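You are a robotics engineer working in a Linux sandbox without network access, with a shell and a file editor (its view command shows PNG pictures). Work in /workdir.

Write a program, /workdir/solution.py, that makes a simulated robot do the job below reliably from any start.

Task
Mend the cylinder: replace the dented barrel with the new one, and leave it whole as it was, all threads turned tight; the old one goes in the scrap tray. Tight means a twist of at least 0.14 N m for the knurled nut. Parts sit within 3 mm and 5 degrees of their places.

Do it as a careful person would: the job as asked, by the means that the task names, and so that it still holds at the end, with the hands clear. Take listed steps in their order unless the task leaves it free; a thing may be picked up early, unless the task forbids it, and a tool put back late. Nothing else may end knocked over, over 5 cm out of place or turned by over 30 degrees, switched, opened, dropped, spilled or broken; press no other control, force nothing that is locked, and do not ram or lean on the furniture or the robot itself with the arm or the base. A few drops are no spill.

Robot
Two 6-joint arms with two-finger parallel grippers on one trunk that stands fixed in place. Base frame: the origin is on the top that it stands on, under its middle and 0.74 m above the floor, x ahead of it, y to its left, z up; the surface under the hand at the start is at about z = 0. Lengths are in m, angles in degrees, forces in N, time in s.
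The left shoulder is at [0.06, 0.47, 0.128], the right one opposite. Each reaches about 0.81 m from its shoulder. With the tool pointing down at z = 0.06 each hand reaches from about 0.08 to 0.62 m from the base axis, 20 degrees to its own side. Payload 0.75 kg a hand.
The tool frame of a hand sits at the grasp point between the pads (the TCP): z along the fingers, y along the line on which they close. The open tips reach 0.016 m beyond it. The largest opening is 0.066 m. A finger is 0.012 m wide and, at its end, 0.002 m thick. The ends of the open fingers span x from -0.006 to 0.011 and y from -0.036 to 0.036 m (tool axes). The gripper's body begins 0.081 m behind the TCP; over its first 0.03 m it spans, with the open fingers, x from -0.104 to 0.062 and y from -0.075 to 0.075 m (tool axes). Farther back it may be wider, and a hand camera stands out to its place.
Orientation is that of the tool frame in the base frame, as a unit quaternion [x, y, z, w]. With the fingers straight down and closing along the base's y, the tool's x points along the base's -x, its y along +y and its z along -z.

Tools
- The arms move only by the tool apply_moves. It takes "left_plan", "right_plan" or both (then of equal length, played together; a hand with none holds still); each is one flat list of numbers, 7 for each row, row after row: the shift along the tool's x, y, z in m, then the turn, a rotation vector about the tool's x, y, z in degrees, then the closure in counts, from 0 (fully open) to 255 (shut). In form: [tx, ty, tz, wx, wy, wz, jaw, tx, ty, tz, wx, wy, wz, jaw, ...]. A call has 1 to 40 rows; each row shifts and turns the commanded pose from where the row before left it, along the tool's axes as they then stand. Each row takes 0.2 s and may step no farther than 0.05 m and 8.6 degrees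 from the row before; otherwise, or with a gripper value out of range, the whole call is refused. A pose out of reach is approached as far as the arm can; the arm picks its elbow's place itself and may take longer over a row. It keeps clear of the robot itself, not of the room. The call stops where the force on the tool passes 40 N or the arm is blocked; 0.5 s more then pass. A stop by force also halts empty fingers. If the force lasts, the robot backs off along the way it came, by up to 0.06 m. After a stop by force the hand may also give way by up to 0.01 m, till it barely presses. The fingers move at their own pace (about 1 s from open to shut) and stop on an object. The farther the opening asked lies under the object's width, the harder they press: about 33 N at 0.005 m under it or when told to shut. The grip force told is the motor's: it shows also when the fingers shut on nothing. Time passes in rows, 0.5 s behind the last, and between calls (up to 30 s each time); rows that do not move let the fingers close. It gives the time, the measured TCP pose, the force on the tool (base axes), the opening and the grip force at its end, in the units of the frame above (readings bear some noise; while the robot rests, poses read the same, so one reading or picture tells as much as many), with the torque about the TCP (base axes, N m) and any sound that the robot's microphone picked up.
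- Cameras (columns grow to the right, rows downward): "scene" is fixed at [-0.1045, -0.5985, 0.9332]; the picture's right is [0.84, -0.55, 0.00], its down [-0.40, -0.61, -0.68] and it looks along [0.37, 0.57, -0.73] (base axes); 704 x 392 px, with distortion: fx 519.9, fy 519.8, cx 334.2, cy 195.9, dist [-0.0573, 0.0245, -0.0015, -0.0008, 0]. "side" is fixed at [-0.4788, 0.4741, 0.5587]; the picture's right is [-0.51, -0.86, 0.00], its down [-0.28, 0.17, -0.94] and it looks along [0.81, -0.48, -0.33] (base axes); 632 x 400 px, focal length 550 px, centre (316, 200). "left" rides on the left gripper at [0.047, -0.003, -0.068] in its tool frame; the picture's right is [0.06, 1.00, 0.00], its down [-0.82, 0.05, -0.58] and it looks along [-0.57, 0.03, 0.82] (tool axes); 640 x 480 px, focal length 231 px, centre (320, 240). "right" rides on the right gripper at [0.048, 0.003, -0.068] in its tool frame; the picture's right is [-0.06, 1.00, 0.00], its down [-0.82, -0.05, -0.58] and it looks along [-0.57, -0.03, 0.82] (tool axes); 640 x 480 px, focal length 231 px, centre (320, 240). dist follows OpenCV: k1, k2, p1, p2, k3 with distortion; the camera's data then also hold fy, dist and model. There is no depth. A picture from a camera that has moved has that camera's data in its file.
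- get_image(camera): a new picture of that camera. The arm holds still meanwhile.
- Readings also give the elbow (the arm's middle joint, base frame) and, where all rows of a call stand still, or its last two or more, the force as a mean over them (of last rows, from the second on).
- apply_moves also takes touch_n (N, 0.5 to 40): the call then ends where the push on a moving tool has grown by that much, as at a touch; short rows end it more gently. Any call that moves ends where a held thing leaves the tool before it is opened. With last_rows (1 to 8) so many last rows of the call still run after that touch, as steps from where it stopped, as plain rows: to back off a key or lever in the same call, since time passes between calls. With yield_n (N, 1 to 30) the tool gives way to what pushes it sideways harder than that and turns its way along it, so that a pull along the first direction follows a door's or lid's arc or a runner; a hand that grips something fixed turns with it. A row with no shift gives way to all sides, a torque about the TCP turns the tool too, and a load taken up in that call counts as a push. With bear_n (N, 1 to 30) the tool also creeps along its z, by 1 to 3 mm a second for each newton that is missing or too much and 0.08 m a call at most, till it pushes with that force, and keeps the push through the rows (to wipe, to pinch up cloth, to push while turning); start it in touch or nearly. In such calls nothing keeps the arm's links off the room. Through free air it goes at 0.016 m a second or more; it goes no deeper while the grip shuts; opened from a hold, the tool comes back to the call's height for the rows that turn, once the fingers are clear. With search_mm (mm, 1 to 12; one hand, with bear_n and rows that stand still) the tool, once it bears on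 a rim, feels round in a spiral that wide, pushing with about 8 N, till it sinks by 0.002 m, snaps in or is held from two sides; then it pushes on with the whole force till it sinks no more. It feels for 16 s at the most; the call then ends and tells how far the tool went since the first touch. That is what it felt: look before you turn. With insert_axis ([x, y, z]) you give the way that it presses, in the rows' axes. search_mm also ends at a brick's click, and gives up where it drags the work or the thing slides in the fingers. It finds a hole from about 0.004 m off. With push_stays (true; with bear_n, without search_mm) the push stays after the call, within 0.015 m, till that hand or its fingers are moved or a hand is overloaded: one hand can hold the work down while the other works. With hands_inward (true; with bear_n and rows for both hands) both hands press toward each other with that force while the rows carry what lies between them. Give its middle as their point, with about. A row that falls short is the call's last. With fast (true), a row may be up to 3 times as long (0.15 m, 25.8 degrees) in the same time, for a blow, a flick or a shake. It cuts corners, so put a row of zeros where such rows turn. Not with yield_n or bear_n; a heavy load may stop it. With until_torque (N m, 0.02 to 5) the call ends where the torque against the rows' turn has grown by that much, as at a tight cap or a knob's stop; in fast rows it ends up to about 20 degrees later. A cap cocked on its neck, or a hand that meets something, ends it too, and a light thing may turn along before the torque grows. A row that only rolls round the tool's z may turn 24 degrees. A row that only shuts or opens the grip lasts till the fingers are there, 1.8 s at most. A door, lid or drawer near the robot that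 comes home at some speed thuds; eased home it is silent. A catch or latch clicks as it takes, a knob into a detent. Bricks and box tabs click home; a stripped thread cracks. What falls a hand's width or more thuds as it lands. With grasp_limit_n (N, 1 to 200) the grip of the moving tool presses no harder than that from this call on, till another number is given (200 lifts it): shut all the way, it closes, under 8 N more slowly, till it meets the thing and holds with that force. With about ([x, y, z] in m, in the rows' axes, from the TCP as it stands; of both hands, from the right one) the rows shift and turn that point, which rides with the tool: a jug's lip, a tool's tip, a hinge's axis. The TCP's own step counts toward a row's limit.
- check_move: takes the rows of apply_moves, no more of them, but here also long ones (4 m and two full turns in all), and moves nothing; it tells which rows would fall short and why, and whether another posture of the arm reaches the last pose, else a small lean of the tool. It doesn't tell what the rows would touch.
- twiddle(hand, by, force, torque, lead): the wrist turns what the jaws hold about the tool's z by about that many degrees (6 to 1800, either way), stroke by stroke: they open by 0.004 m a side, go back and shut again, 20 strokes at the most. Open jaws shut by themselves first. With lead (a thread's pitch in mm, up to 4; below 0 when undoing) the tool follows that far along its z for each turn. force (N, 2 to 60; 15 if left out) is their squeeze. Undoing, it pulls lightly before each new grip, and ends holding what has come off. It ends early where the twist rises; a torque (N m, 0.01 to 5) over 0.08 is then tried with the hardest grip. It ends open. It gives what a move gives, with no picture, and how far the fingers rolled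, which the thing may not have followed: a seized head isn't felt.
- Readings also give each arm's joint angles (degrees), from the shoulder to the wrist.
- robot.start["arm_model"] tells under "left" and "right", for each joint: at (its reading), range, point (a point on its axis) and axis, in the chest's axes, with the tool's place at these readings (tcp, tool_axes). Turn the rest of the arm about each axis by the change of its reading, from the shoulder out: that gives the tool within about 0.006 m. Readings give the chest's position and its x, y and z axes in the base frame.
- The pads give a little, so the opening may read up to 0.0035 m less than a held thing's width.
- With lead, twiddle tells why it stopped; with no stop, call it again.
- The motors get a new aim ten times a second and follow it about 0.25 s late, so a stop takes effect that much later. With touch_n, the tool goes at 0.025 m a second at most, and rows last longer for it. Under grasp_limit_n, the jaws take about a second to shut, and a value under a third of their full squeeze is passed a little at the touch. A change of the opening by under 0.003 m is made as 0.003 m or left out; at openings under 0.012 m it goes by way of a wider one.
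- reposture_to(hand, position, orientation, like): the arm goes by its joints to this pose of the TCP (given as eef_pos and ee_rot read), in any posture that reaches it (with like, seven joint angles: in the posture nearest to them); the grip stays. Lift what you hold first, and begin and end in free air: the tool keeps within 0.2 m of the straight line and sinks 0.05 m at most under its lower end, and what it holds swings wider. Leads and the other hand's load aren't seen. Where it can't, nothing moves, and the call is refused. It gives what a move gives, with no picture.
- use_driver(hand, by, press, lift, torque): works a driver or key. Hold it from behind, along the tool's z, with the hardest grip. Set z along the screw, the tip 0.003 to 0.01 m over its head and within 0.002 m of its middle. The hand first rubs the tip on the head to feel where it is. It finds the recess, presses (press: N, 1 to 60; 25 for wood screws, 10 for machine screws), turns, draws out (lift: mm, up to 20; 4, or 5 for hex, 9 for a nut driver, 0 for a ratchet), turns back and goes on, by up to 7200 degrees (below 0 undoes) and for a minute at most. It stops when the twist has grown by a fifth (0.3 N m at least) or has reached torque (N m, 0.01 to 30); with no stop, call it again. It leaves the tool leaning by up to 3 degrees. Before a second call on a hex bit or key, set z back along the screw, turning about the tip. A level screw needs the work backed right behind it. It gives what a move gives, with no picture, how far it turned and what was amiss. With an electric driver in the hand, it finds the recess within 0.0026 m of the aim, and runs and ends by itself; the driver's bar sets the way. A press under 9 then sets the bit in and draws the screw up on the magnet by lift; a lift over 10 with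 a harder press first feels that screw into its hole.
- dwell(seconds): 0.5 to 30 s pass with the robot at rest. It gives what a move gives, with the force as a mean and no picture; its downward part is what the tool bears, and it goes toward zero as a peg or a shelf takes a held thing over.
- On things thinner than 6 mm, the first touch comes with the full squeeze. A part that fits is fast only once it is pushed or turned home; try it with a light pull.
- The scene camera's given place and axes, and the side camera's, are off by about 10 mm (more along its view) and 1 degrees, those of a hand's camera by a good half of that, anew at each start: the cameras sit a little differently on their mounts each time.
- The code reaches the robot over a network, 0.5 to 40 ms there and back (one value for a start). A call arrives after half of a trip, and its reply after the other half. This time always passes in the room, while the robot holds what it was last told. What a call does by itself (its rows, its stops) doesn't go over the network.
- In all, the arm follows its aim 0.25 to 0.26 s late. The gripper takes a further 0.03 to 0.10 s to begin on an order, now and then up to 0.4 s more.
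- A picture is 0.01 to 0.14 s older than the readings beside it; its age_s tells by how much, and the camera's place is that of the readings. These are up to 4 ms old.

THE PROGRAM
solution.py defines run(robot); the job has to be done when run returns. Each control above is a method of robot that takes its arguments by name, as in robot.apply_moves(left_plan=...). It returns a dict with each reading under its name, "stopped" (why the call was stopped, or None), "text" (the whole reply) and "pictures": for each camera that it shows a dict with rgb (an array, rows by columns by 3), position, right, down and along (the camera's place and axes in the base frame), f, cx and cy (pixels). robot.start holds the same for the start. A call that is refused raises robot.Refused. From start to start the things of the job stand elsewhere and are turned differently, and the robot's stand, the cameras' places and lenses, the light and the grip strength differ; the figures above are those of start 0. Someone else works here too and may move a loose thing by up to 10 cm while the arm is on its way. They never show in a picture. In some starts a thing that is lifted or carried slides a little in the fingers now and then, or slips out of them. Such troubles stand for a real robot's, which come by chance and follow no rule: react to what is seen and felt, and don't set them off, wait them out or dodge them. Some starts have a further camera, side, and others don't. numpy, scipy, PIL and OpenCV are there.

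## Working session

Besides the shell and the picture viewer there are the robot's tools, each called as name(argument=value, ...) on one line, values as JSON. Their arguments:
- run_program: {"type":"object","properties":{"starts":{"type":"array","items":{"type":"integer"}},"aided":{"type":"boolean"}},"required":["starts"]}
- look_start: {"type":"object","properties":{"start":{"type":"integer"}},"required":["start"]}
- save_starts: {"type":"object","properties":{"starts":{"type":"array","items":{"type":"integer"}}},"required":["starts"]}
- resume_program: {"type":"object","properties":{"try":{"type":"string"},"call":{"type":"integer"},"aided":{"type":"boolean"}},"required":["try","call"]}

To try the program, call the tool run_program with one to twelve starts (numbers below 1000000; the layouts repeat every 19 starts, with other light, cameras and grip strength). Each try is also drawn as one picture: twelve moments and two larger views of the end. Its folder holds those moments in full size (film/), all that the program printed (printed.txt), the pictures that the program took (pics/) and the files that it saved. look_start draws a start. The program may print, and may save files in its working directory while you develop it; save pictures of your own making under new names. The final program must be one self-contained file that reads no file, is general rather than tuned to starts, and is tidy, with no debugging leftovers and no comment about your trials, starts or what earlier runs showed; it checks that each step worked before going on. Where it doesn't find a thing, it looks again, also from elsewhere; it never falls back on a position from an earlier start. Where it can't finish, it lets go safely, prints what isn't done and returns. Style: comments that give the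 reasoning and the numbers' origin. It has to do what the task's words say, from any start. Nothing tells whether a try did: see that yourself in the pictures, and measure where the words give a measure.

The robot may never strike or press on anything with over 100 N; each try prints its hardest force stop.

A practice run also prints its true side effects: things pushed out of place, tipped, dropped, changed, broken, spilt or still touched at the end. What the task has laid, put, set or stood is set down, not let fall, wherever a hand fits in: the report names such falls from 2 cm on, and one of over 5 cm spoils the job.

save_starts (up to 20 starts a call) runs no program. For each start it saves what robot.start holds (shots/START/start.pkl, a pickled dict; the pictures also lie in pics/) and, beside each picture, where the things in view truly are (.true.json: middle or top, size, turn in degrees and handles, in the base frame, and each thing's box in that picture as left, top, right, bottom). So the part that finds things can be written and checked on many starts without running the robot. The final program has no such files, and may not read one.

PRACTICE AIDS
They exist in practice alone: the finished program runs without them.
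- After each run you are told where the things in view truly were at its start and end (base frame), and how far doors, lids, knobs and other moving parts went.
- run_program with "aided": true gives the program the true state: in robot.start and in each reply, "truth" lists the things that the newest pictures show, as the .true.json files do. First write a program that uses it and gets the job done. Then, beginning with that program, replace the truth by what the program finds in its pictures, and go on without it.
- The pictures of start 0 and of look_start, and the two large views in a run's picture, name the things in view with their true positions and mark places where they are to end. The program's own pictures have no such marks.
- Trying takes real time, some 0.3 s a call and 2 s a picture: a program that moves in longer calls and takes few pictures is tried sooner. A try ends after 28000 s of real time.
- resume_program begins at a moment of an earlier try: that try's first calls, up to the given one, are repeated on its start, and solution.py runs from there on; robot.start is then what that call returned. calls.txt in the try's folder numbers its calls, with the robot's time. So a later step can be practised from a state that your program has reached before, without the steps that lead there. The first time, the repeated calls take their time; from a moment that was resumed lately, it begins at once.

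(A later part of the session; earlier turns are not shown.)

```bash
cd /workdir; mkdir -p v; cat > mont.py <<'E'
import sys,cv2,numpy as np
def mont(files,out,cols,scale=1.0):
    ims=[]
    for f in files:
        im=cv2.imread(f) if isinstance(f,str) else f
        im=cv2.resize(im,None,fx=scale,fy=scale,interpolation=cv2.INTER_AREA if scale<1 else cv2.INTER_CUBIC)
        if isinstance(f,str): cv2.putText(im,f[-32:],(3,12),0,0.4,(0,255,255),1)
        ims.append(im)
    h=max(i.shape[0] for i in ims);w=max(i.shape[1] for i in ims)
    rows=(len(ims)+cols-1)//cols
    M=np.zeros((rows*h,cols*w,3),np.uint8)
    for k,i in enumerate(ims):
        M[k//cols*h:k//cols*h+i.shape[0],k%cols*w:k%cols*w+i.shape[1]]=i
    cv2.imwrite(out,M)
if __name__=='__main__':
    mont(sys.argv[4:],sys.argv[1],int(sys.argv[2]),float(sys.argv[3]))
E
python3 mont.py v/a.png 3 0.85 shots/{0,1,2,3,4,5,6,7,8}/pics/000_scene.png;python3 mont.py v/b.png 3 0.85 shots/{9,10,11,12,13,14,15,16,17,18}/pics/000_scene.png
python3 - <<'E'
import json
for s in range(19):
    j=json.load(open(f'/workdir/shots/{s}/pics/000_scene.json')); k=json.load(open(f'/workdir/shots/{s}/pics/000_side.json'))
    l=json.load(open(f'/workdir/shots/{s}/pics/000_left.json'))
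    print(s,j['position'],j['along'],j['f'],k['position'],k['f'],l['f'],l.get('dist'))
    t=json.load(open(f'/workdir/shots/{s}/pics/000_right.true.json'))['things']
    print('   ',[(x['name'],x['centre'],x['yaw']) for x in t if 'centre' in x and ('scrap' in x['name'] or 'leaf' in x['name'])], set(x['name'] for x in t))
E
```

```text
0 [-0.1045, -0.5985, 0.9332] [0.374, 0.5682, -0.733] 519.9 [-0.4788, 0.4741, 0.5587] 549.5 231.0 None
    [('leaflet', [0.512, 0.198, 0.133], -83.0), ('scrap tray', [0.319, -0.163, 0.018], -79.0)] {'leaflet', 'scrap tray', 'knurled nut', 'dented barrel', 'new barrel', 'blue parts tray', 'end cover'}
1 [-0.0654, -0.67, 0.8721] [0.3413, 0.6693, -0.6599] 519.9 [-0.8308, 0.4719, 0.4588] 549.5 231.0 None
    [('leaflet', [0.578, 0.113, 0.133], -74.0)] {'leaflet', 'scrap tray', 'knurled nut', 'dented barrel', 'new barrel', 'blue parts tray', 'end cover'}
2 [-0.0287, -0.667, 1.1845] [0.2031, 0.519, -0.8303] 519.9 [-0.3952, 0.3606, 0.5278] 519.8 231.0 None
    [('scrap tray', [0.236, -0.212, 0.018], -100.0), ('leaflet', [0.577, 0.093, 0.133], -74.0)] {'leaflet', 'scrap tray', 'knurled nut', 'dented barrel', 'new barrel', 'blue parts tray', 'end cover'}
3 [-0.2759, 0.3555, 0.8054] [0.5882, -0.4282, -0.686] 506.4 [0.0545, -0.9298, 0.5231] 503.7 231.0 None
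    [('leaflet', [0.524, 0.049, 0.133], -82.0), ('scrap tray', [0.237, -0.172, 0.018], -123.0)] {'leaflet', 'scrap tray', 'knurled nut', 'dented barrel', 'new barrel', 'blue parts tray', 'end cover'}
4 [-0.2763, 0.3043, 0.8874] [0.4652, -0.4745, -0.7473] 519.9 [-0.6267, 0.7753, 0.6467] 549.5 231.0 None
    [('leaflet', [0.484, -0.139, 0.133], -88.0), ('scrap tray', [0.089, -0.203, 0.018], -96.0)] {'leaflet', 'scrap tray', 'knurled nut', 'dented barrel', 'new barrel', 'blue parts tray', 'end cover'}
5 [-0.2285, -0.5804, 0.9472] [0.3663, 0.5763, -0.7306] 474.7 [-0.4655, 0.5801, 0.4003] 549.5 231.0 None
    [('leaflet', [0.587, 0.13, 0.133], -91.0)] {'leaflet', 'scrap tray', 'knurled nut', 'dented barrel', 'new barrel', 'blue parts tray', 'end cover'}
6 [-0.439, -0.6569, 0.7969] [0.5905, 0.5881, -0.5527] 519.9 [0.1146, 0.887, 0.5395] 523.8 231.0 None
    [('leaflet', [0.503, 0.181, 0.133], -107.0)] {'leaflet', 'scrap tray', 'knurled nut', 'dented barrel', 'new barrel', 'blue parts tray', 'end cover'}
7 [-0.3305, -0.5999, 0.7325] [0.4939, 0.6631, -0.5625] 494.8 [-0.5406, 0.9686, 0.4461] 549.5 231.0 None
    [('scrap tray', [0.25, -0.25, 0.018], -77.0), ('leaflet', [0.595, 0.106, 0.133], -99.0)] {'leaflet', 'scrap tray', 'knurled nut', 'dented barrel', 'new barrel', 'blue parts tray', 'end cover'}
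8 [-0.4048, 0.6425, 0.7132] [0.6693, -0.5663, -0.4809] 519.9 [-0.4492, -0.5962, 0.4451] 516.3 231.0 None
    [('leaflet', [0.479, -0.15, 0.133], -88.0), ('scrap tray', [0.23, -0.218, 0.018], -111.0)] {'leaflet', 'scrap tray', 'knurled nut', 'dented barrel', 'new barrel', 'blue parts tray', 'end cover'}
9 [-0.1572, -0.7236, 0.8425] [0.4229, 0.6976, -0.5784] 519.9 [1.0216, -0.2402, 0.6019] 478.0 231.0 None
    [('leaflet', [0.504, 0.21, 0.133], -88.0)] {'leaflet', 'scrap tray', 'knurled nut', 'dented barrel', 'new barrel', 'blue parts tray', 'end cover'}
10 [-0.1984, -0.6358, 1.2075] [0.2926, 0.4952, -0.818] 519.9 [-0.131, 0.7806, 0.5231] 549.5 231.0 None
    [('scrap tray', [0.154, -0.158, 0.018], -109.0), ('leaflet', [0.589, 0.136, 0.133], -91.0)] {'leaflet', 'scrap tray', 'knurled nut', 'dented barrel', 'new barrel', 'blue parts tray', 'end cover'}
11 [-0.1143, -0.5088, 0.8901] [0.3217, 0.5575, -0.7653] 498.0 [-0.3493, 0.5367, 0.4697] 549.5 231.0 None
    [('scrap tray', [0.275, -0.236, 0.018], -59.0), ('leaflet', [0.556, 0.068, 0.133], -89.0)] {'leaflet', 'scrap tray', 'knurled nut', 'dented barrel', 'new barrel', 'blue parts tray', 'end cover'}
12 [-0.1397, 0.2788, 0.9004] [0.4923, -0.3735, -0.7862] 519.9 [0.1436, -0.897, 0.4228] 496.5 231.0 None
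    [('scrap tray', [0.225, -0.17, 0.018], -97.0), ('leaflet', [0.552, 0.024, 0.133], -80.0)] {'leaflet', 'scrap tray', 'knurled nut', 'dented barrel', 'new barrel', 'blue parts tray', 'end cover'}
13 [-0.2388, 0.8504, 1.0429] [0.3353, -0.6533, -0.6788] 519.9 [-0.5093, 0.5436, 0.5149] 549.5 231.0 None
    [('leaflet', [0.516, 0.134, 0.133], -89.0)] {'leaflet', 'scrap tray', 'knurled nut', 'dented barrel', 'new barrel', 'blue parts tray', 'end cover'}
14 [-0.1337, 0.4954, 0.8576] [0.407, -0.5603, -0.7214] 445.2 [0.6274, -0.7736, 0.3936] 549.5 231.0 None
    [('leaflet', [0.505, 0.07, 0.133], -88.0)] {'leaflet', 'scrap tray', 'knurled nut', 'dented barrel', 'new barrel', 'blue parts tray', 'end cover'}
15 [0.548, -0.6973, 0.844] [-0.291, 0.6959, -0.6565] 468.7 [0.8609, 0.9983, 0.556] 549.5 231.0 None
    [('scrap tray', [0.265, 0.226, 0.018], 126.0)] {'scrap tray', 'knurled nut', 'dented barrel', 'new barrel', 'blue parts tray', 'end cover'}
16 [-0.1709, -0.4988, 0.9053] [0.3437, 0.5595, -0.7542] 441.9 [0.0916, 1.1513, 0.4173] 549.5 231.0 None
    [] {'scrap tray', 'knurled nut', 'dented barrel', 'new barrel', 'blue parts tray', 'end cover'}
17 [-0.3747, -0.4086, 0.7358] [0.6056, 0.4742, -0.6391] 448.3 [0.1476, 0.9634, 0.3934] 549.5 231.0 None
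    [('scrap tray', [0.185, -0.199, 0.018], -102.0), ('leaflet', [0.464, 0.043, 0.133], -108.0)] {'leaflet', 'scrap tray', 'knurled nut', 'dented barrel', 'new barrel', 'blue parts tray', 'end cover'}
18 [-0.3651, 0.2553, 0.9402] [0.5874, -0.2366, -0.7739] 519.9 [-0.0051, -0.9481, 0.4788] 549.5 231.0 None
    [('leaflet', [0.485, 0.219, 0.133], -78.0)] {'leaflet', 'scrap tray', 'knurled nut', 'dented barrel', 'new barrel', 'blue parts tray', 'end cover'}
```

View /workdir/v/a.png

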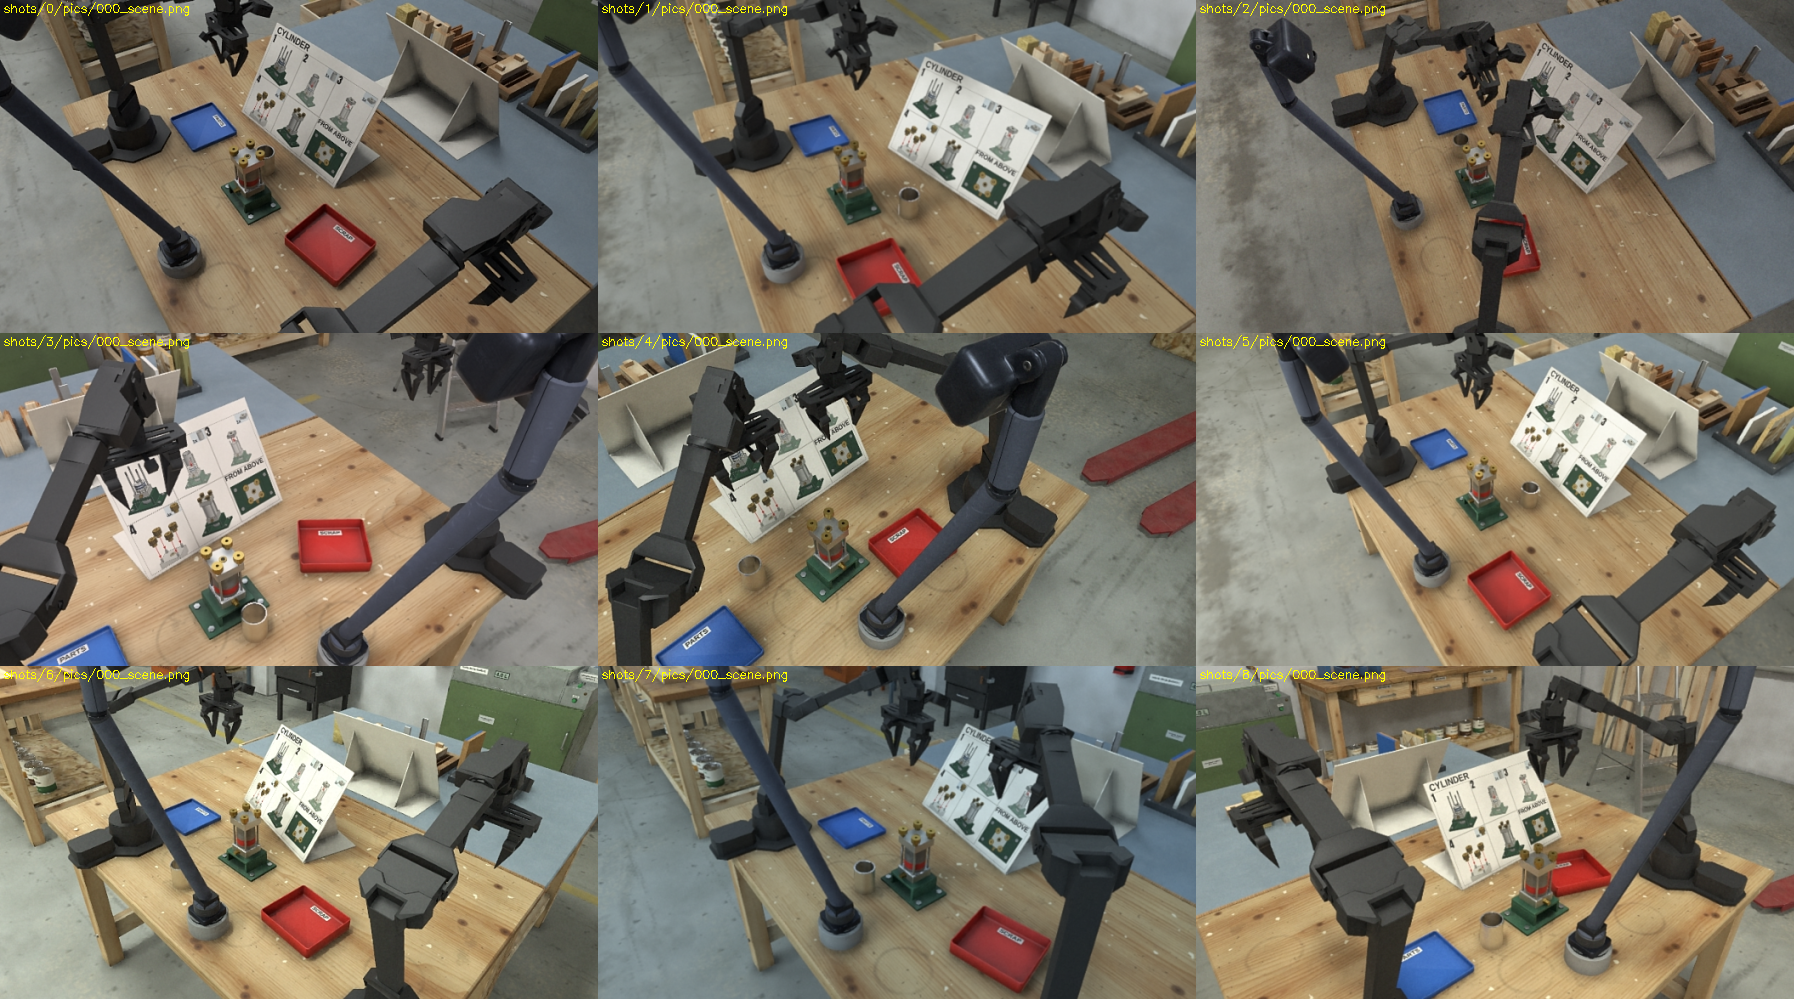

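View /workdir/v/b.png

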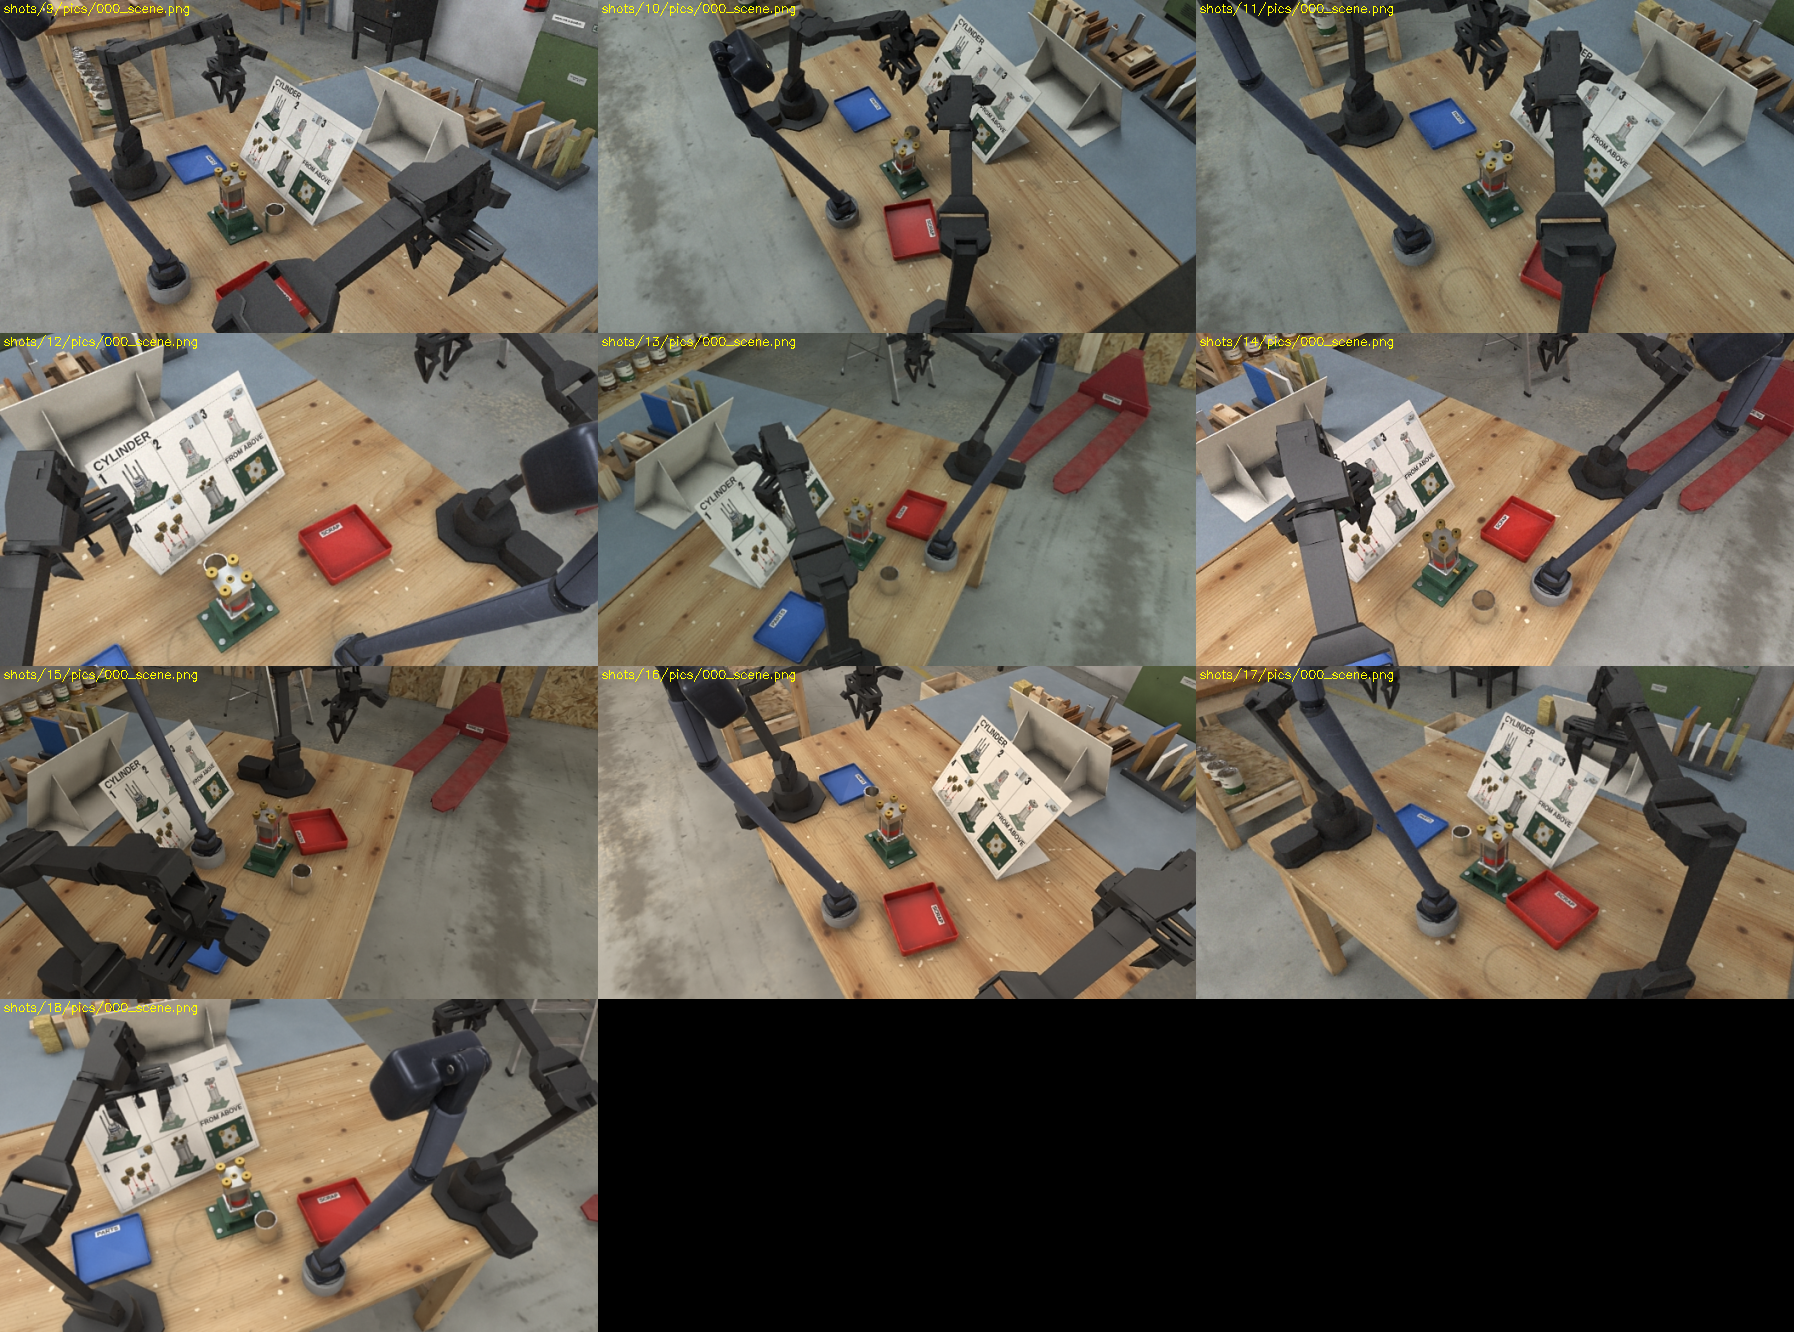

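```bash
cd /workdir; python3 mont.py v/a.png 3 1 shots/{0,2,4,10,12,15}/pics/000_left.png; python3 - <<'E'
import cv2
a=cv2.imread('shots/0/pics/000_side.png')[130:400,40:460]
cv2.imwrite('v/b.png',cv2.resize(a,None,fx=4,fy=4,interpolation=cv2.INTER_CUBIC))
E
```

```text
(no output)
```

View /workdir/v/a.png

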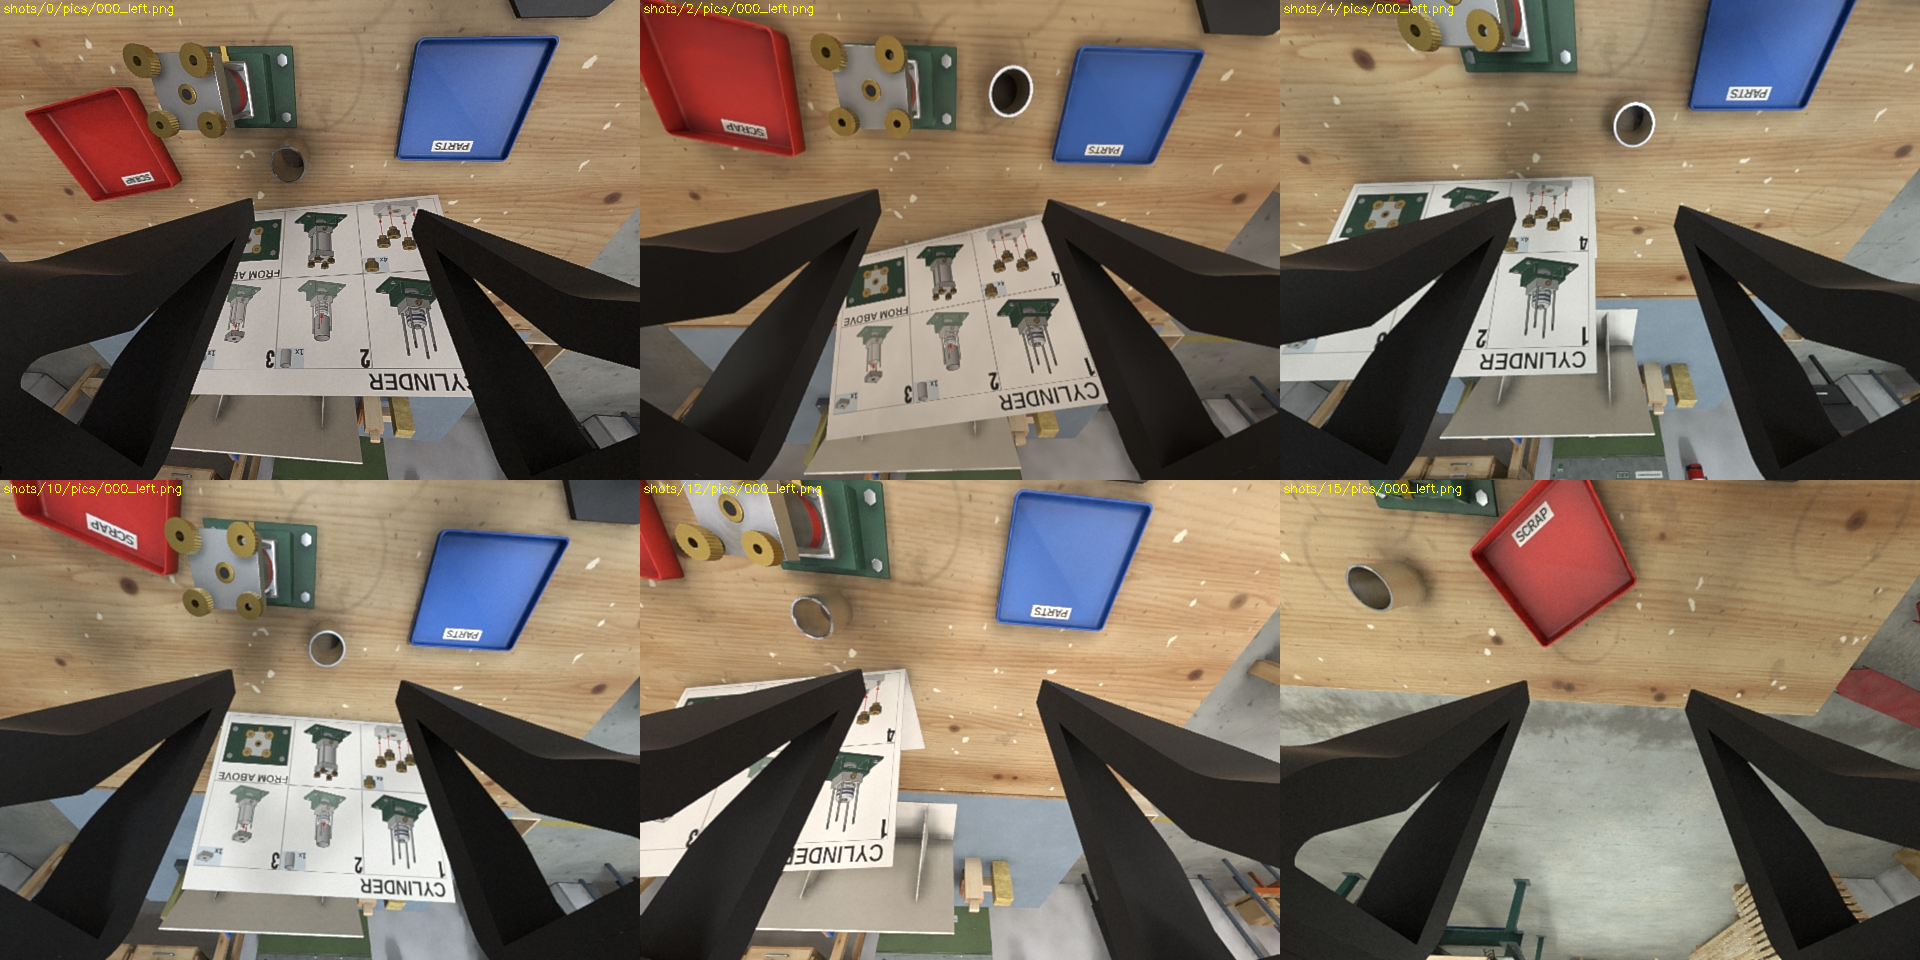

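View /workdir/v/b.png

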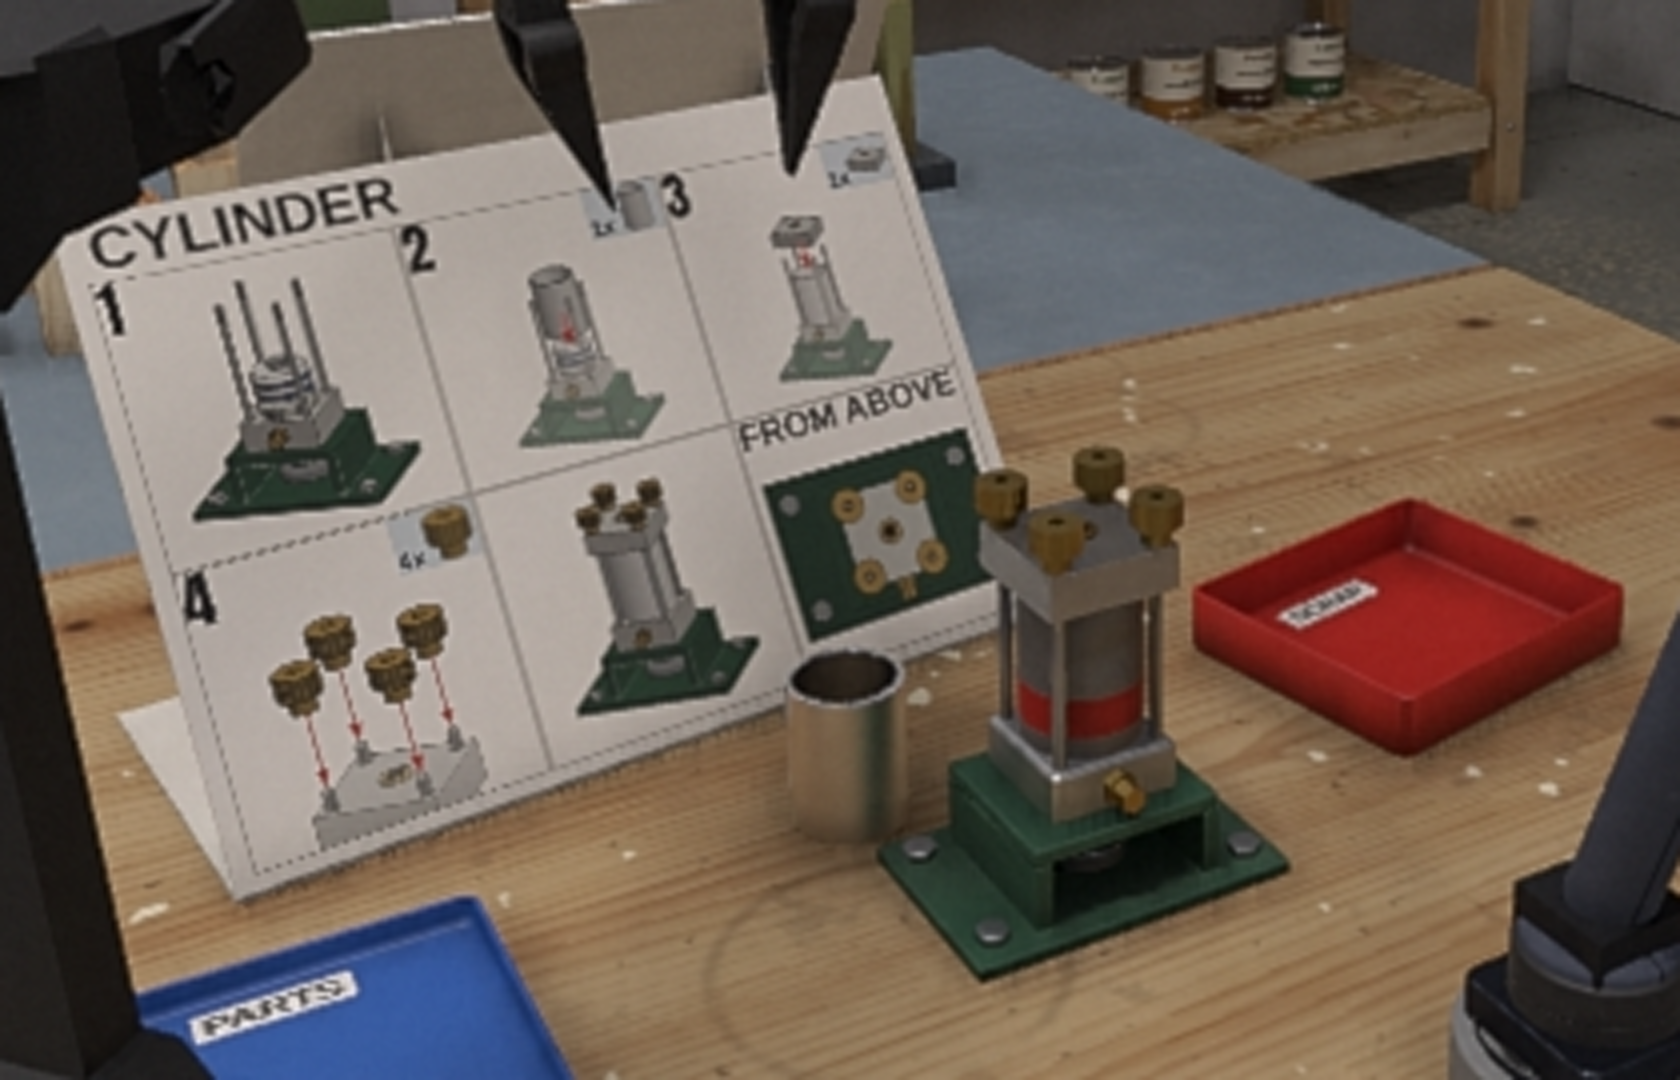

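```bash
cd /workdir; cat > solution.py <<'E'
import os, pickle, time, numpy as np
from scipy.spatial.transform import Rotation as Rot
def pose(r,h): return np.array(r[h+'_eef_pos']), Rot.from_quat(r[h+'_ee_rot']).as_matrix()
def down(yaw,): return Rot.from_euler('z',yaw,degrees=True).as_matrix()@np.diag([-1.,1,-1])
def rows(p0,R0,p1,R1,jaw,step=0.03,hold=0):
    rv=Rot.from_matrix(R0.T@R1).as_rotvec()
    n=int(max(1,np.ceil(np.linalg.norm(p1-p0)/step),np.ceil(np.degrees(np.linalg.norm(rv))/8)))
    out=[];R=R0
    for i in range(n):
        out+=list(R.T@(p1-p0)/n)+list(np.degrees(rv)/n)+[jaw]
        R=R@Rot.from_rotvec(rv/n).as_matrix()
    out+=[0,0,0,0,0,0,jaw]*hold
    return [float(x) for x in out]
def run(robot):
    print(os.getcwd(), os.listdir('.'), os.path.exists('/workdir/mont.py'), os.cpu_count())
    print([k for k in dir(robot) if not k.startswith('_')])
    r=robot.start
    print(r.keys()); print(r.get('truth'))
    log=[]
    def go(p,R,jaw=0,**k):
        nonlocal r
        p0,R0=pose(r,'left')
        t=time.time()
        r=robot.apply_moves(left_plan=rows(p0,R0,np.array(p),R,jaw,**k))
        p1,R1=pose(r,'left')
        print('go',p,'got',p1,'err',np.round((p1-p)*1e3,1),np.round(Rot.from_matrix(R1@R.T).as_rotvec(degrees=True),2),r['t'],list(r['pictures']),round(time.time()-t,2),r['left_force'],r['left_joint angles'])
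        log.append(r)
    def pic(c='left'):
        t=time.time()
        x=robot.get_image(camera=c); log.append(x); print('pic',list(x.keys()),x['t'] if 't' in x else None,round(time.time()-t,2))
    go([0.235,0.075,0.30],down(0)); print(r['text'])
    for i in range(3):
        r=robot.apply_moves(left_plan=[0,0,0,0,0,0,0]); print(r['left_eef_pos'],r['left_ee_rot'],r['t'])
    pic(); print(log[-1]['text'])
    for i in range(6):
        r=robot.apply_moves(left_plan=[0.001,0,0,0,0,0,0]); print(r['left_eef_pos'],r['left_ee_rot'],r['t'])
    for i in range(6):
        r=robot.apply_moves(left_plan=[-0.001,0,0,0,0,0,0]); print(r['left_eef_pos'],r['left_ee_rot'],r['t'])
    for i in range(6):
        r=robot.apply_moves(left_plan=[0,0,0.001,0,0,0,0]); print(r['left_eef_pos'],r['left_ee_rot'],r['t'])
    for i in range(6):
        r=robot.apply_moves(left_plan=[0,0,-0.001,0,0,0,0]); print(r['left_eef_pos'],r['left_ee_rot'],r['t'])
    go([0.235,0.075,0.24],down(0)); pic(); pic('side')
    go([0.235,0.075,0.24],down(-45),128); pic()
    go([0.235,0.075,0.24],down(-90),255); pic()
    go([0.235,0.075,0.24],down(-180),0); pic()
    go([0.235,0.075,0.24],down(-90),0)
    go([0.235,0.075,0.24],down(0),0); pic()
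    go([0.235,0.075,0.24],down(60),0); pic()
    go([0.235,0.075,0.24],down(0),0)
    go([0.33,0.2,0.24],down(0)); pic()
    print(robot.check_move(left_plan=[0,-0.5,0,0,0,0,0]))
    pickle.dump(log,open('log.pkl','wb'))
E
```

```text
(no output)
```

run_program(starts=[0], aided=true)

```text
start 0: the program ran to its end; ended at 41 s after 47 calls; force stops 0; side effects: none; picture: runs/002_start0/film.png
truly, at the start (base frame, m): new barrel middle [0.325, 0.144, 0.035], turned -49.0 degrees; end cover middle [0.235, 0.075, 0.149], turned -90.0 degrees; knurled nut middle [0.212, 0.098, 0.17], turned -90.0 degrees; knurled nut middle [0.258, 0.098, 0.17], turned -90.0 degrees; knurled nut middle [0.212, 0.052, 0.17], turned -90.0 degrees; knurled nut middle [0.258, 0.052, 0.17], turned -90.0 degrees; dented barrel middle [0.235, 0.075, 0.105], turned -90.0 degrees; scrap tray top [0.319, -0.163, 0.004], turned -79.0 degrees; leaflet middle [0.512, 0.198, 0.133], turned -83.0 degrees; blue parts tray middle [0.255, 0.395, 0.008], turned -90.0 degrees; scrap tray middle [0.319, -0.163, 0.018], turned -79.0 degrees
truly, at the end (base frame, m): new barrel middle [0.325, 0.144, 0.035], turned -49.0 degrees; end cover middle [0.235, 0.075, 0.149], turned -90.0 degrees; knurled nut middle [0.212, 0.098, 0.17], turned -90.0 degrees; knurled nut middle [0.258, 0.098, 0.17], turned -90.0 degrees; knurled nut middle [0.212, 0.052, 0.17], turned -90.0 degrees; knurled nut middle [0.258, 0.052, 0.17], turned -90.0 degrees; dented barrel middle [0.235, 0.075, 0.105], turned -90.0 degrees; scrap tray top [0.319, -0.163, 0.004], turned -79.0 degrees; leaflet middle [0.512, 0.198, 0.133], turned -83.0 degrees; blue parts tray middle [0.255, 0.395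, 0.008], turned -90.0 degrees; scrap tray middle [0.319, -0.163, 0.018], turned -79.0 degrees
aken', 'truth', 'pictures'] None 0.59
go [0.235, 0.075, 0.24] got [0.2352 0.0748 0.2444] err [ 0.2 -0.2  4.4] [-0.6  -0.34  0.  ] 37.2 [] 1.34 [0.9, -0.7, 3.2] [66.1, 14.4, 0.0, 67.9, 0.0, 97.0, 126.1]
pic ['stopped', 'text', 'taken', 'truth', 'pictures'] None 0.95
go [0.235, 0.075, 0.24] got [0.2348 0.0746 0.2387] err [-0.2 -0.4 -1.3] [0.34 0.11 0.69] 39.3 [] 1.31 [-1.7, 1.9, 0.0] [66.1, 15.0, 0.0, 68.0, 0.0, 97.2, 66.8]
go [0.33, 0.2, 0.24] got [0.3327 0.1963 0.2311] err [ 2.7 -3.7 -8.9] [ 0.8   0.92 -0.23] 41.0 [] 0.96 [5.5, -5.1, 3.5] [45.1, 6.1, 0.0, 81.9, 0.1, 93.3, 44.8]
pic ['stopped', 'text', 'taken', 'truth', 'pictures'] None 0.54
{'stopped': None, 'text': 'left hand would fall short: row 1 (row 1: the arm is stretched; short by 0.326 m and 0.0 degrees; no clear posture reaches the last pose from here)', 'left hand would fall short': 'row 1 (row 1: the arm is stretched; short by 0.326 m and 0.0 degrees; no clear posture reaches the last pose from here)', 'truth': [{'name': 'new barrel', 'centre': [0.325, 0.144, 0.035], 'size': [0.053, 0.053, 0.07], 'yaw': -49.0, 'tilt': 0, 'foot_top_z': [0.0, 0.07]}, {'name': 'end cover', 'centre': [0.235, 0.075, 0.149], 'size': [0.06, 0.06, 0.027], 'yaw': -90.0, 'tilt': 0, 'foot_top_z': [0.135, 0.162]}, {'name': 'knurled nut', 'centre': [0.212, 0.098, 0.17], 'size': [0.022, 0.022, 0.02], 'yaw': -90.0, 'tilt': 0, 'foot_top_z': [0.16, 0.18]}, {'name': 'knurled nut', 'centre': [0.258, 0.098, 0.17], 'size': [0.022, 0.022, 0.02], 'yaw': -90.0, 'tilt': 0, 'foot_top_z': [0.16, 0.18]}, {'name': 'knurled nut', 'centre': [0.212, 0.052, 0.17], 'size': [0.022, 0.022, 0.02], 'yaw': -90.0, 'tilt': 0, 'foot_top_z': [0.16, 0.18]}, {'name': 'knurled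 nut', 'centre': [0.258, 0.052, 0.17], 'size': [0.022, 0.022, 0.02], 'yaw': -90.0, 'tilt': 0, 'foot_top_z': [0.16, 0.18]}, {'name': 'dented barrel', 'centre': [0.235, 0.075, 0.105], 'size': [0.053, 0.053, 0.07], 'yaw': -90.0, 'tilt': 0, 'foot_top_z': [0.07, 0.14]}, {'name': 'scrap tray', 'top': [0.319, -0.163, 0.004], 'size': [0.16, 0.14], 'yaw': -79.0}, {'name': 'leaflet', 'centre': [0.512, 0.198, 0.133], 'size': [0.42, 0.193, 0.265], 'yaw': -83.0, 'tilt': 0, 'foot_top_z': [0.0, 0.265]}, {'name': 'blue parts tray', 'centre': [0.255, 0.395, 0.008], 'size': [0.17, 0.15, 0.016], 'yaw': -90.0, 'tilt': 0, 'foot_top_z': [0.0, 0.016]}, {'name': 'scrap tray', 'centre': [0.319, -0.163, 0.018], 'size': [0.17, 0.15, 0.035], 'yaw': -79.0, 'tilt': 0, 'foot_top_z': [0.0, 0.035]}], 'pictures': {}}
```

```bash
cd /workdir/runs/002_start0; ls -R . | head -70; cut -c1-400 printed.txt; head -20 calls.txt
```

```text
.:
calls.txt
film
film.png
log.pkl
pics
printed.txt
solution.py

./film:
00_0s.png
01_6s.png
02_6s.png
03_11s.png
04_16s.png
05_21s.png
06_21s.png
07_26s.png
08_32s.png
09_37s.png
10_37s.png
11_41s.png

./pics:
000_left.json
000_left.png
000_right.json
000_right.png
000_scene.json
000_scene.png
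000_side.json
000_side.png
005_left.json
005_left.png
035_left.json
035_left.png
036_side.json
036_side.png
038_left.json
038_left.png
041_left.json
041_left.png
043_left.json
043_left.png
047_left.json
047_left.png
050_left.json
050_left.png
053_left.json
053_left.png
/workdir/runs/002_start0 ['.link', 'solution.py', 'printed.txt', 'pics'] True 2
['Refused', 'start']
dict_keys(['stopped', 'text', 't', 'left_eef_pos', 'left_ee_rot', 'left_force', 'left_moment', 'left_finger_gap', 'left_gripper_force', 'left_joint angles', 'left_elbow', 'right_eef_pos', 'right_ee_rot', 'right_force', 'right_moment', 'right_finger_gap', 'right_gripper_force', 'right_joint angles', 'right_elbow', 'chest position', 'chest axes', 'truth', 'pictures', 'arm_model'])
[{'name': 'new barrel', 'centre': [0.325, 0.144, 0.035], 'size': [0.053, 0.053, 0.07], 'yaw': -49.0, 'tilt': 0, 'foot_top_z': [0.0, 0.07]}, {'name': 'end cover', 'centre': [0.235, 0.075, 0.149], 'size': [0.06, 0.06, 0.027], 'yaw': -90.0, 'tilt': 0, 'foot_top_z': [0.135, 0.162]}, {'name': 'knurled nut', 'centre': [0.212, 0.098, 0.17], 'size': [0.022, 0.022, 0.02], 'yaw': -90.0, 'tilt': 0, 'foot_top
go [0.235, 0.075, 0.3] got [0.2352 0.0761 0.3004] err [0.2 1.1 0.4] [ 0.11  0.11 -0.11] 2.0 [] 1.85 [-2.2, 4.9, -3.5] [66.0, 18.4, 0.0, 51.0, 0.1, 110.8, 65.9]
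t: 2.0
left_eef_pos: [0.2352, 0.0761, 0.3004]
left_ee_rot: [0.001, 1.0, 0.001, -0.001]
left_force: [-2.2, 4.9, -3.5]
left_moment: [0.05, 0.06, 0.01]
left_finger_gap: 0.0659
left_gripper_force: 0.0
left_joint angles: [66.0, 18.4, 0.0, 51.0, 0.1, 110.8, 65.9]
left_elbow: [0.1211, 0.3319, 0.3939]
right_eef_pos: [0.3003, -0.4703, 0.3263]
right_ee_rot: [-0.001, 1.0, -0.001, -0.004]
right_force: [-0.3, -1.2, 0.6]
right_moment: [-0.04, -0.01, -0.03]
right_finger_gap: 0.0659
right_gripper_force: 0.0
right_joint angles: [0.1, -19.3, 0.0, 90.8, -0.1, 108.9, -0.2]
right_elbow: [0.0169, -0.47, 0.4309]
left joints allow a turn about the tool's z of: [240.0, -100.0]
chest position: [0.0, 0.0001, 0.128]
chest axes: [[1.0, 0.0, 0.0], [0.0, 1.0, 0.0], [0.0, 0.0, 1.0]]
[0.2349, 0.0759, 0.3004] [0.001, 1.0, 0.001, -0.001] 2.7
[0.2348, 0.0758, 0.3004] [0.001, 1.0, 0.001, -0.001] 3.4
[0.2348, 0.0757, 0.3003] [0.001, 1.0, 0.001, 0.0] 4.1
pic ['stopped', 'text', 'taken', 'truth', 'pictures'] None 0.62
taken
[0.2346, 0.0753, 0.3001] [0.001, 1.0, 0.001, 0.0] 4.8
[0.2337, 0.0751, 0.2998] [0.001, 1.0, 0.001, 0.0] 5.6
[0.2328, 0.0748, 0.2999] [0.001, 1.0, 0.001, 0.0] 6.4
[0.2318, 0.0741, 0.299] [0.0, 1.0, 0.002, -0.001] 7.1
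[0.2313, 0.0741, 0.2982] [0.0, 1.0, 0.002, -0.001] 7.8
[0.2301, 0.0737, 0.2984] [0.0, 1.0, 0.002, -0.001] 8.5
[0.2298, 0.0736, 0.2983] [0.0, 1.0, 0.002, -0.001] 9.2
[0.2298, 0.0736, 0.2983] [0.0, 1.0, 0.002, -0.001] 10.0
[0.2298, 0.0736, 0.2982] [0.0, 1.0, 0.002, -0.001] 10.7
[0.2305, 0.0739, 0.2982] [0.0, 1.0, 0.002, -0.001] 11.4
[0.2308, 0.0738, 0.298] [0.0, 1.0, 0.002, -0.001] 12.1
[0.2324, 0.0746, 0.2981] [0.0, 1.0, 0.002, -0.001] 12.8
[0.2326, 0.0746, 0.2981] [0.0, 1.0, 0.002, -0.001] 13.6
[0.2329, 0.0741, 0.2976] [0.0, 1.0, 0.001, 0.0] 14.3
[0.233, 0.0738, 0.2975] [0.0, 1.0, 0.002, 0.0] 15.0
[0.233, 0.0737, 0.2943] [0.0, 1.0, 0.003, -0.001] 15.7
[0.2334, 0.0732, 0.2934] [0.0, 1.0, 0.003, -0.001] 16.4
[0.2334, 0.073, 0.2919] [0.0, 1.0, 0.003, -0.001] 17.1
[0.2338, 0.0731, 0.2918] [0.0, 1.0, 0.003, -0.001] 17.9
[0.2342, 0.0735, 0.2917] [0.0, 1.0, 0.003, -0.001] 18.6
[0.2345, 0.074, 0.2918] [0.0, 1.0, 0.004, -0.002] 19.3
[0.2343, 0.0745, 0.2937] [0.0, 1.0, 0.004, -0.002] 20.0
[0.234, 0.0744, 0.2954] [0.0, 1.0, 0.003, -0.001] 20.7
[0.2343, 0.0751, 0.298] [0.0, 1.0, 0.002, -0.001] 21.4
go [0.235, 0.075, 0.24] got [0.2358 0.0715 0.2335] err [ 0.8 -3.5 -6.5] [1.49 0.57 0.11] 22.4 [] 0.57 [3.6, -8.7, 3.1] [66.2, 16.7, 0.0, 66.6, 0.0, 98.3, 66.2]
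pic ['stopped', 'text', 'taken', 'truth', 'pictures'] None 0.54
pic ['stopped', 'text', 'taken', 'truth', 'pictures'] None 0.44
go [0.235, 0.075, 0.24] got [0.2351 0.0756 0.2389] err [ 0.1  0.6 -1.1] [ 0.02 -0.26  0.23] 24.1 [] 1.3 [3.8, -8.2, 3.6] [66.2, 14.6, 0.0, 68.7, -0.2, 96.6, 21.3]
pic ['stopped', 'text', 'taken', 'truth', 'pictures'] None 0.64
go [0.235, 0.075, 0.24] got [0.235  0.0758 0.2397] err [ 0.   0.8 -0.3] [-0.24 -0.08 -0.32] 26.1 [] 1.35 [0.9, -1.0, -0.6] [66.1, 14.5, 0.0, 68.7, 0.0, 96.7, -24.3]
pic ['stopped', 'text', 'taken', 'truth', 'pictures'] None 1.03
go [0.235, 0.075, 0.24] got [0.2345 0.0758 0.241 ] err [-0.5  0.8  1. ] [-0.34 -0.    0.34] 29.0 [] 2.18 [-0.9, 1.6, -2.2] [66.1, 14.4, 0.0, 68.5, 0.1, 96.8, -113.7]
pic ['stopped', 'text', 'taken', 'truth', 'pictures'] None 0.72
go [0.235, 0.075, 0.24] got [0.2358 0.0761 0.2439] err [0.8 1.1 3.9] [-0.4  -0.4  -0.89] 31.9 [] 1.76 [-2.4, 3.0, -3.2] [66.1, 14.4, 0.0, 68.0, -0.2, 97.2, -24.9]
go [0.235, 0.075, 0.24] got [0.234  0.075  0.2449] err [-1.   0.   4.9] [-0.57  0.    0.23] 34.9 [] 2.2 [-1.0, 3.4, -2.9] [66.1, 14.4, 0.0, 67.8, 0.3, 97.2, 66.3]
pic ['stopped', 'text', 'taken', 'truth', 'pictures'] None 0.59
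go [0.235, 0.075, 0.24] got [0.2352 0.0748 0.2444] err [ 0.2 -0.2  4.4] [-0.6  -0.34  0.  ] 37.2 [] 1.34 [0.9, -0.7, 3.2] [66.1, 14.4, 0.0, 67.9, 0.0, 97.0, 126.1]
pic ['stopped', 'text', 'taken', 'truth', 'pictures'] None 0.95
go [0.235, 0.075, 0.24] got [0.2348 0.0746 0.2387] err [-0.2 -0.4 -1.3] [0.34 0.11 0.69] 39.3 [] 1.31 [-1.7, 1.9, 0.0] [66.1, 15.0, 0.0, 68.0, 0.0, 97.2, 66.8]
go [0.33, 0.2, 0.24] got [0.3327 0.1963 0.2311] err [ 2.7 -3.7 -8.9] [ 0.8   0.92 -0.23] 41.0 [] 0.96 [5.5, -5.1, 3.5] [45.1, 6.1, 0.0, 81.9, 0.1, 93.3, 44.8]
pic ['stopped', 'text', 'taken', 'truth', 'pictures'] None 0.54
{'stopped': None, 'text': 'left hand would fall short: row 1 (row 1: the arm is stretched; short by 0.326 m and 0.0 degrees; no clear posture reaches the last pose from here)', 'left hand would fall short': 'row 1 (row 1: the arm is stretched; short by 0.326 m and 0.0 degrees; no clear posture reaches the last pose from here)', 'truth': [{'name': 'new barrel', 'centre': [0.325, 0.144, 0.035], 'siz
1 2.0 s apply_moves
2 2.7 s apply_moves
3 3.4 s apply_moves
4 4.1 s apply_moves
5 4.1 s get_image
6 4.8 s apply_moves
7 5.6 s apply_moves
8 6.4 s apply_moves
9 7.1 s apply_moves
10 7.8 s apply_moves
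11 8.5 s apply_moves
12 9.2 s apply_moves
13 10.0 s apply_moves
14 10.7 s apply_moves
15 11.4 s apply_moves
16 12.1 s apply_moves
17 12.8 s apply_moves
18 13.6 s apply_moves
19 14.3 s apply_moves
20 15.0 s apply_moves
```

```bash
cd /workdir; python3 mont.py v/a.png 3 1 runs/002_start0/pics/{005,035,038,041,043,047,050,053}_left.png runs/002_start0/pics/036_side.png
```

```text
(no output)
```

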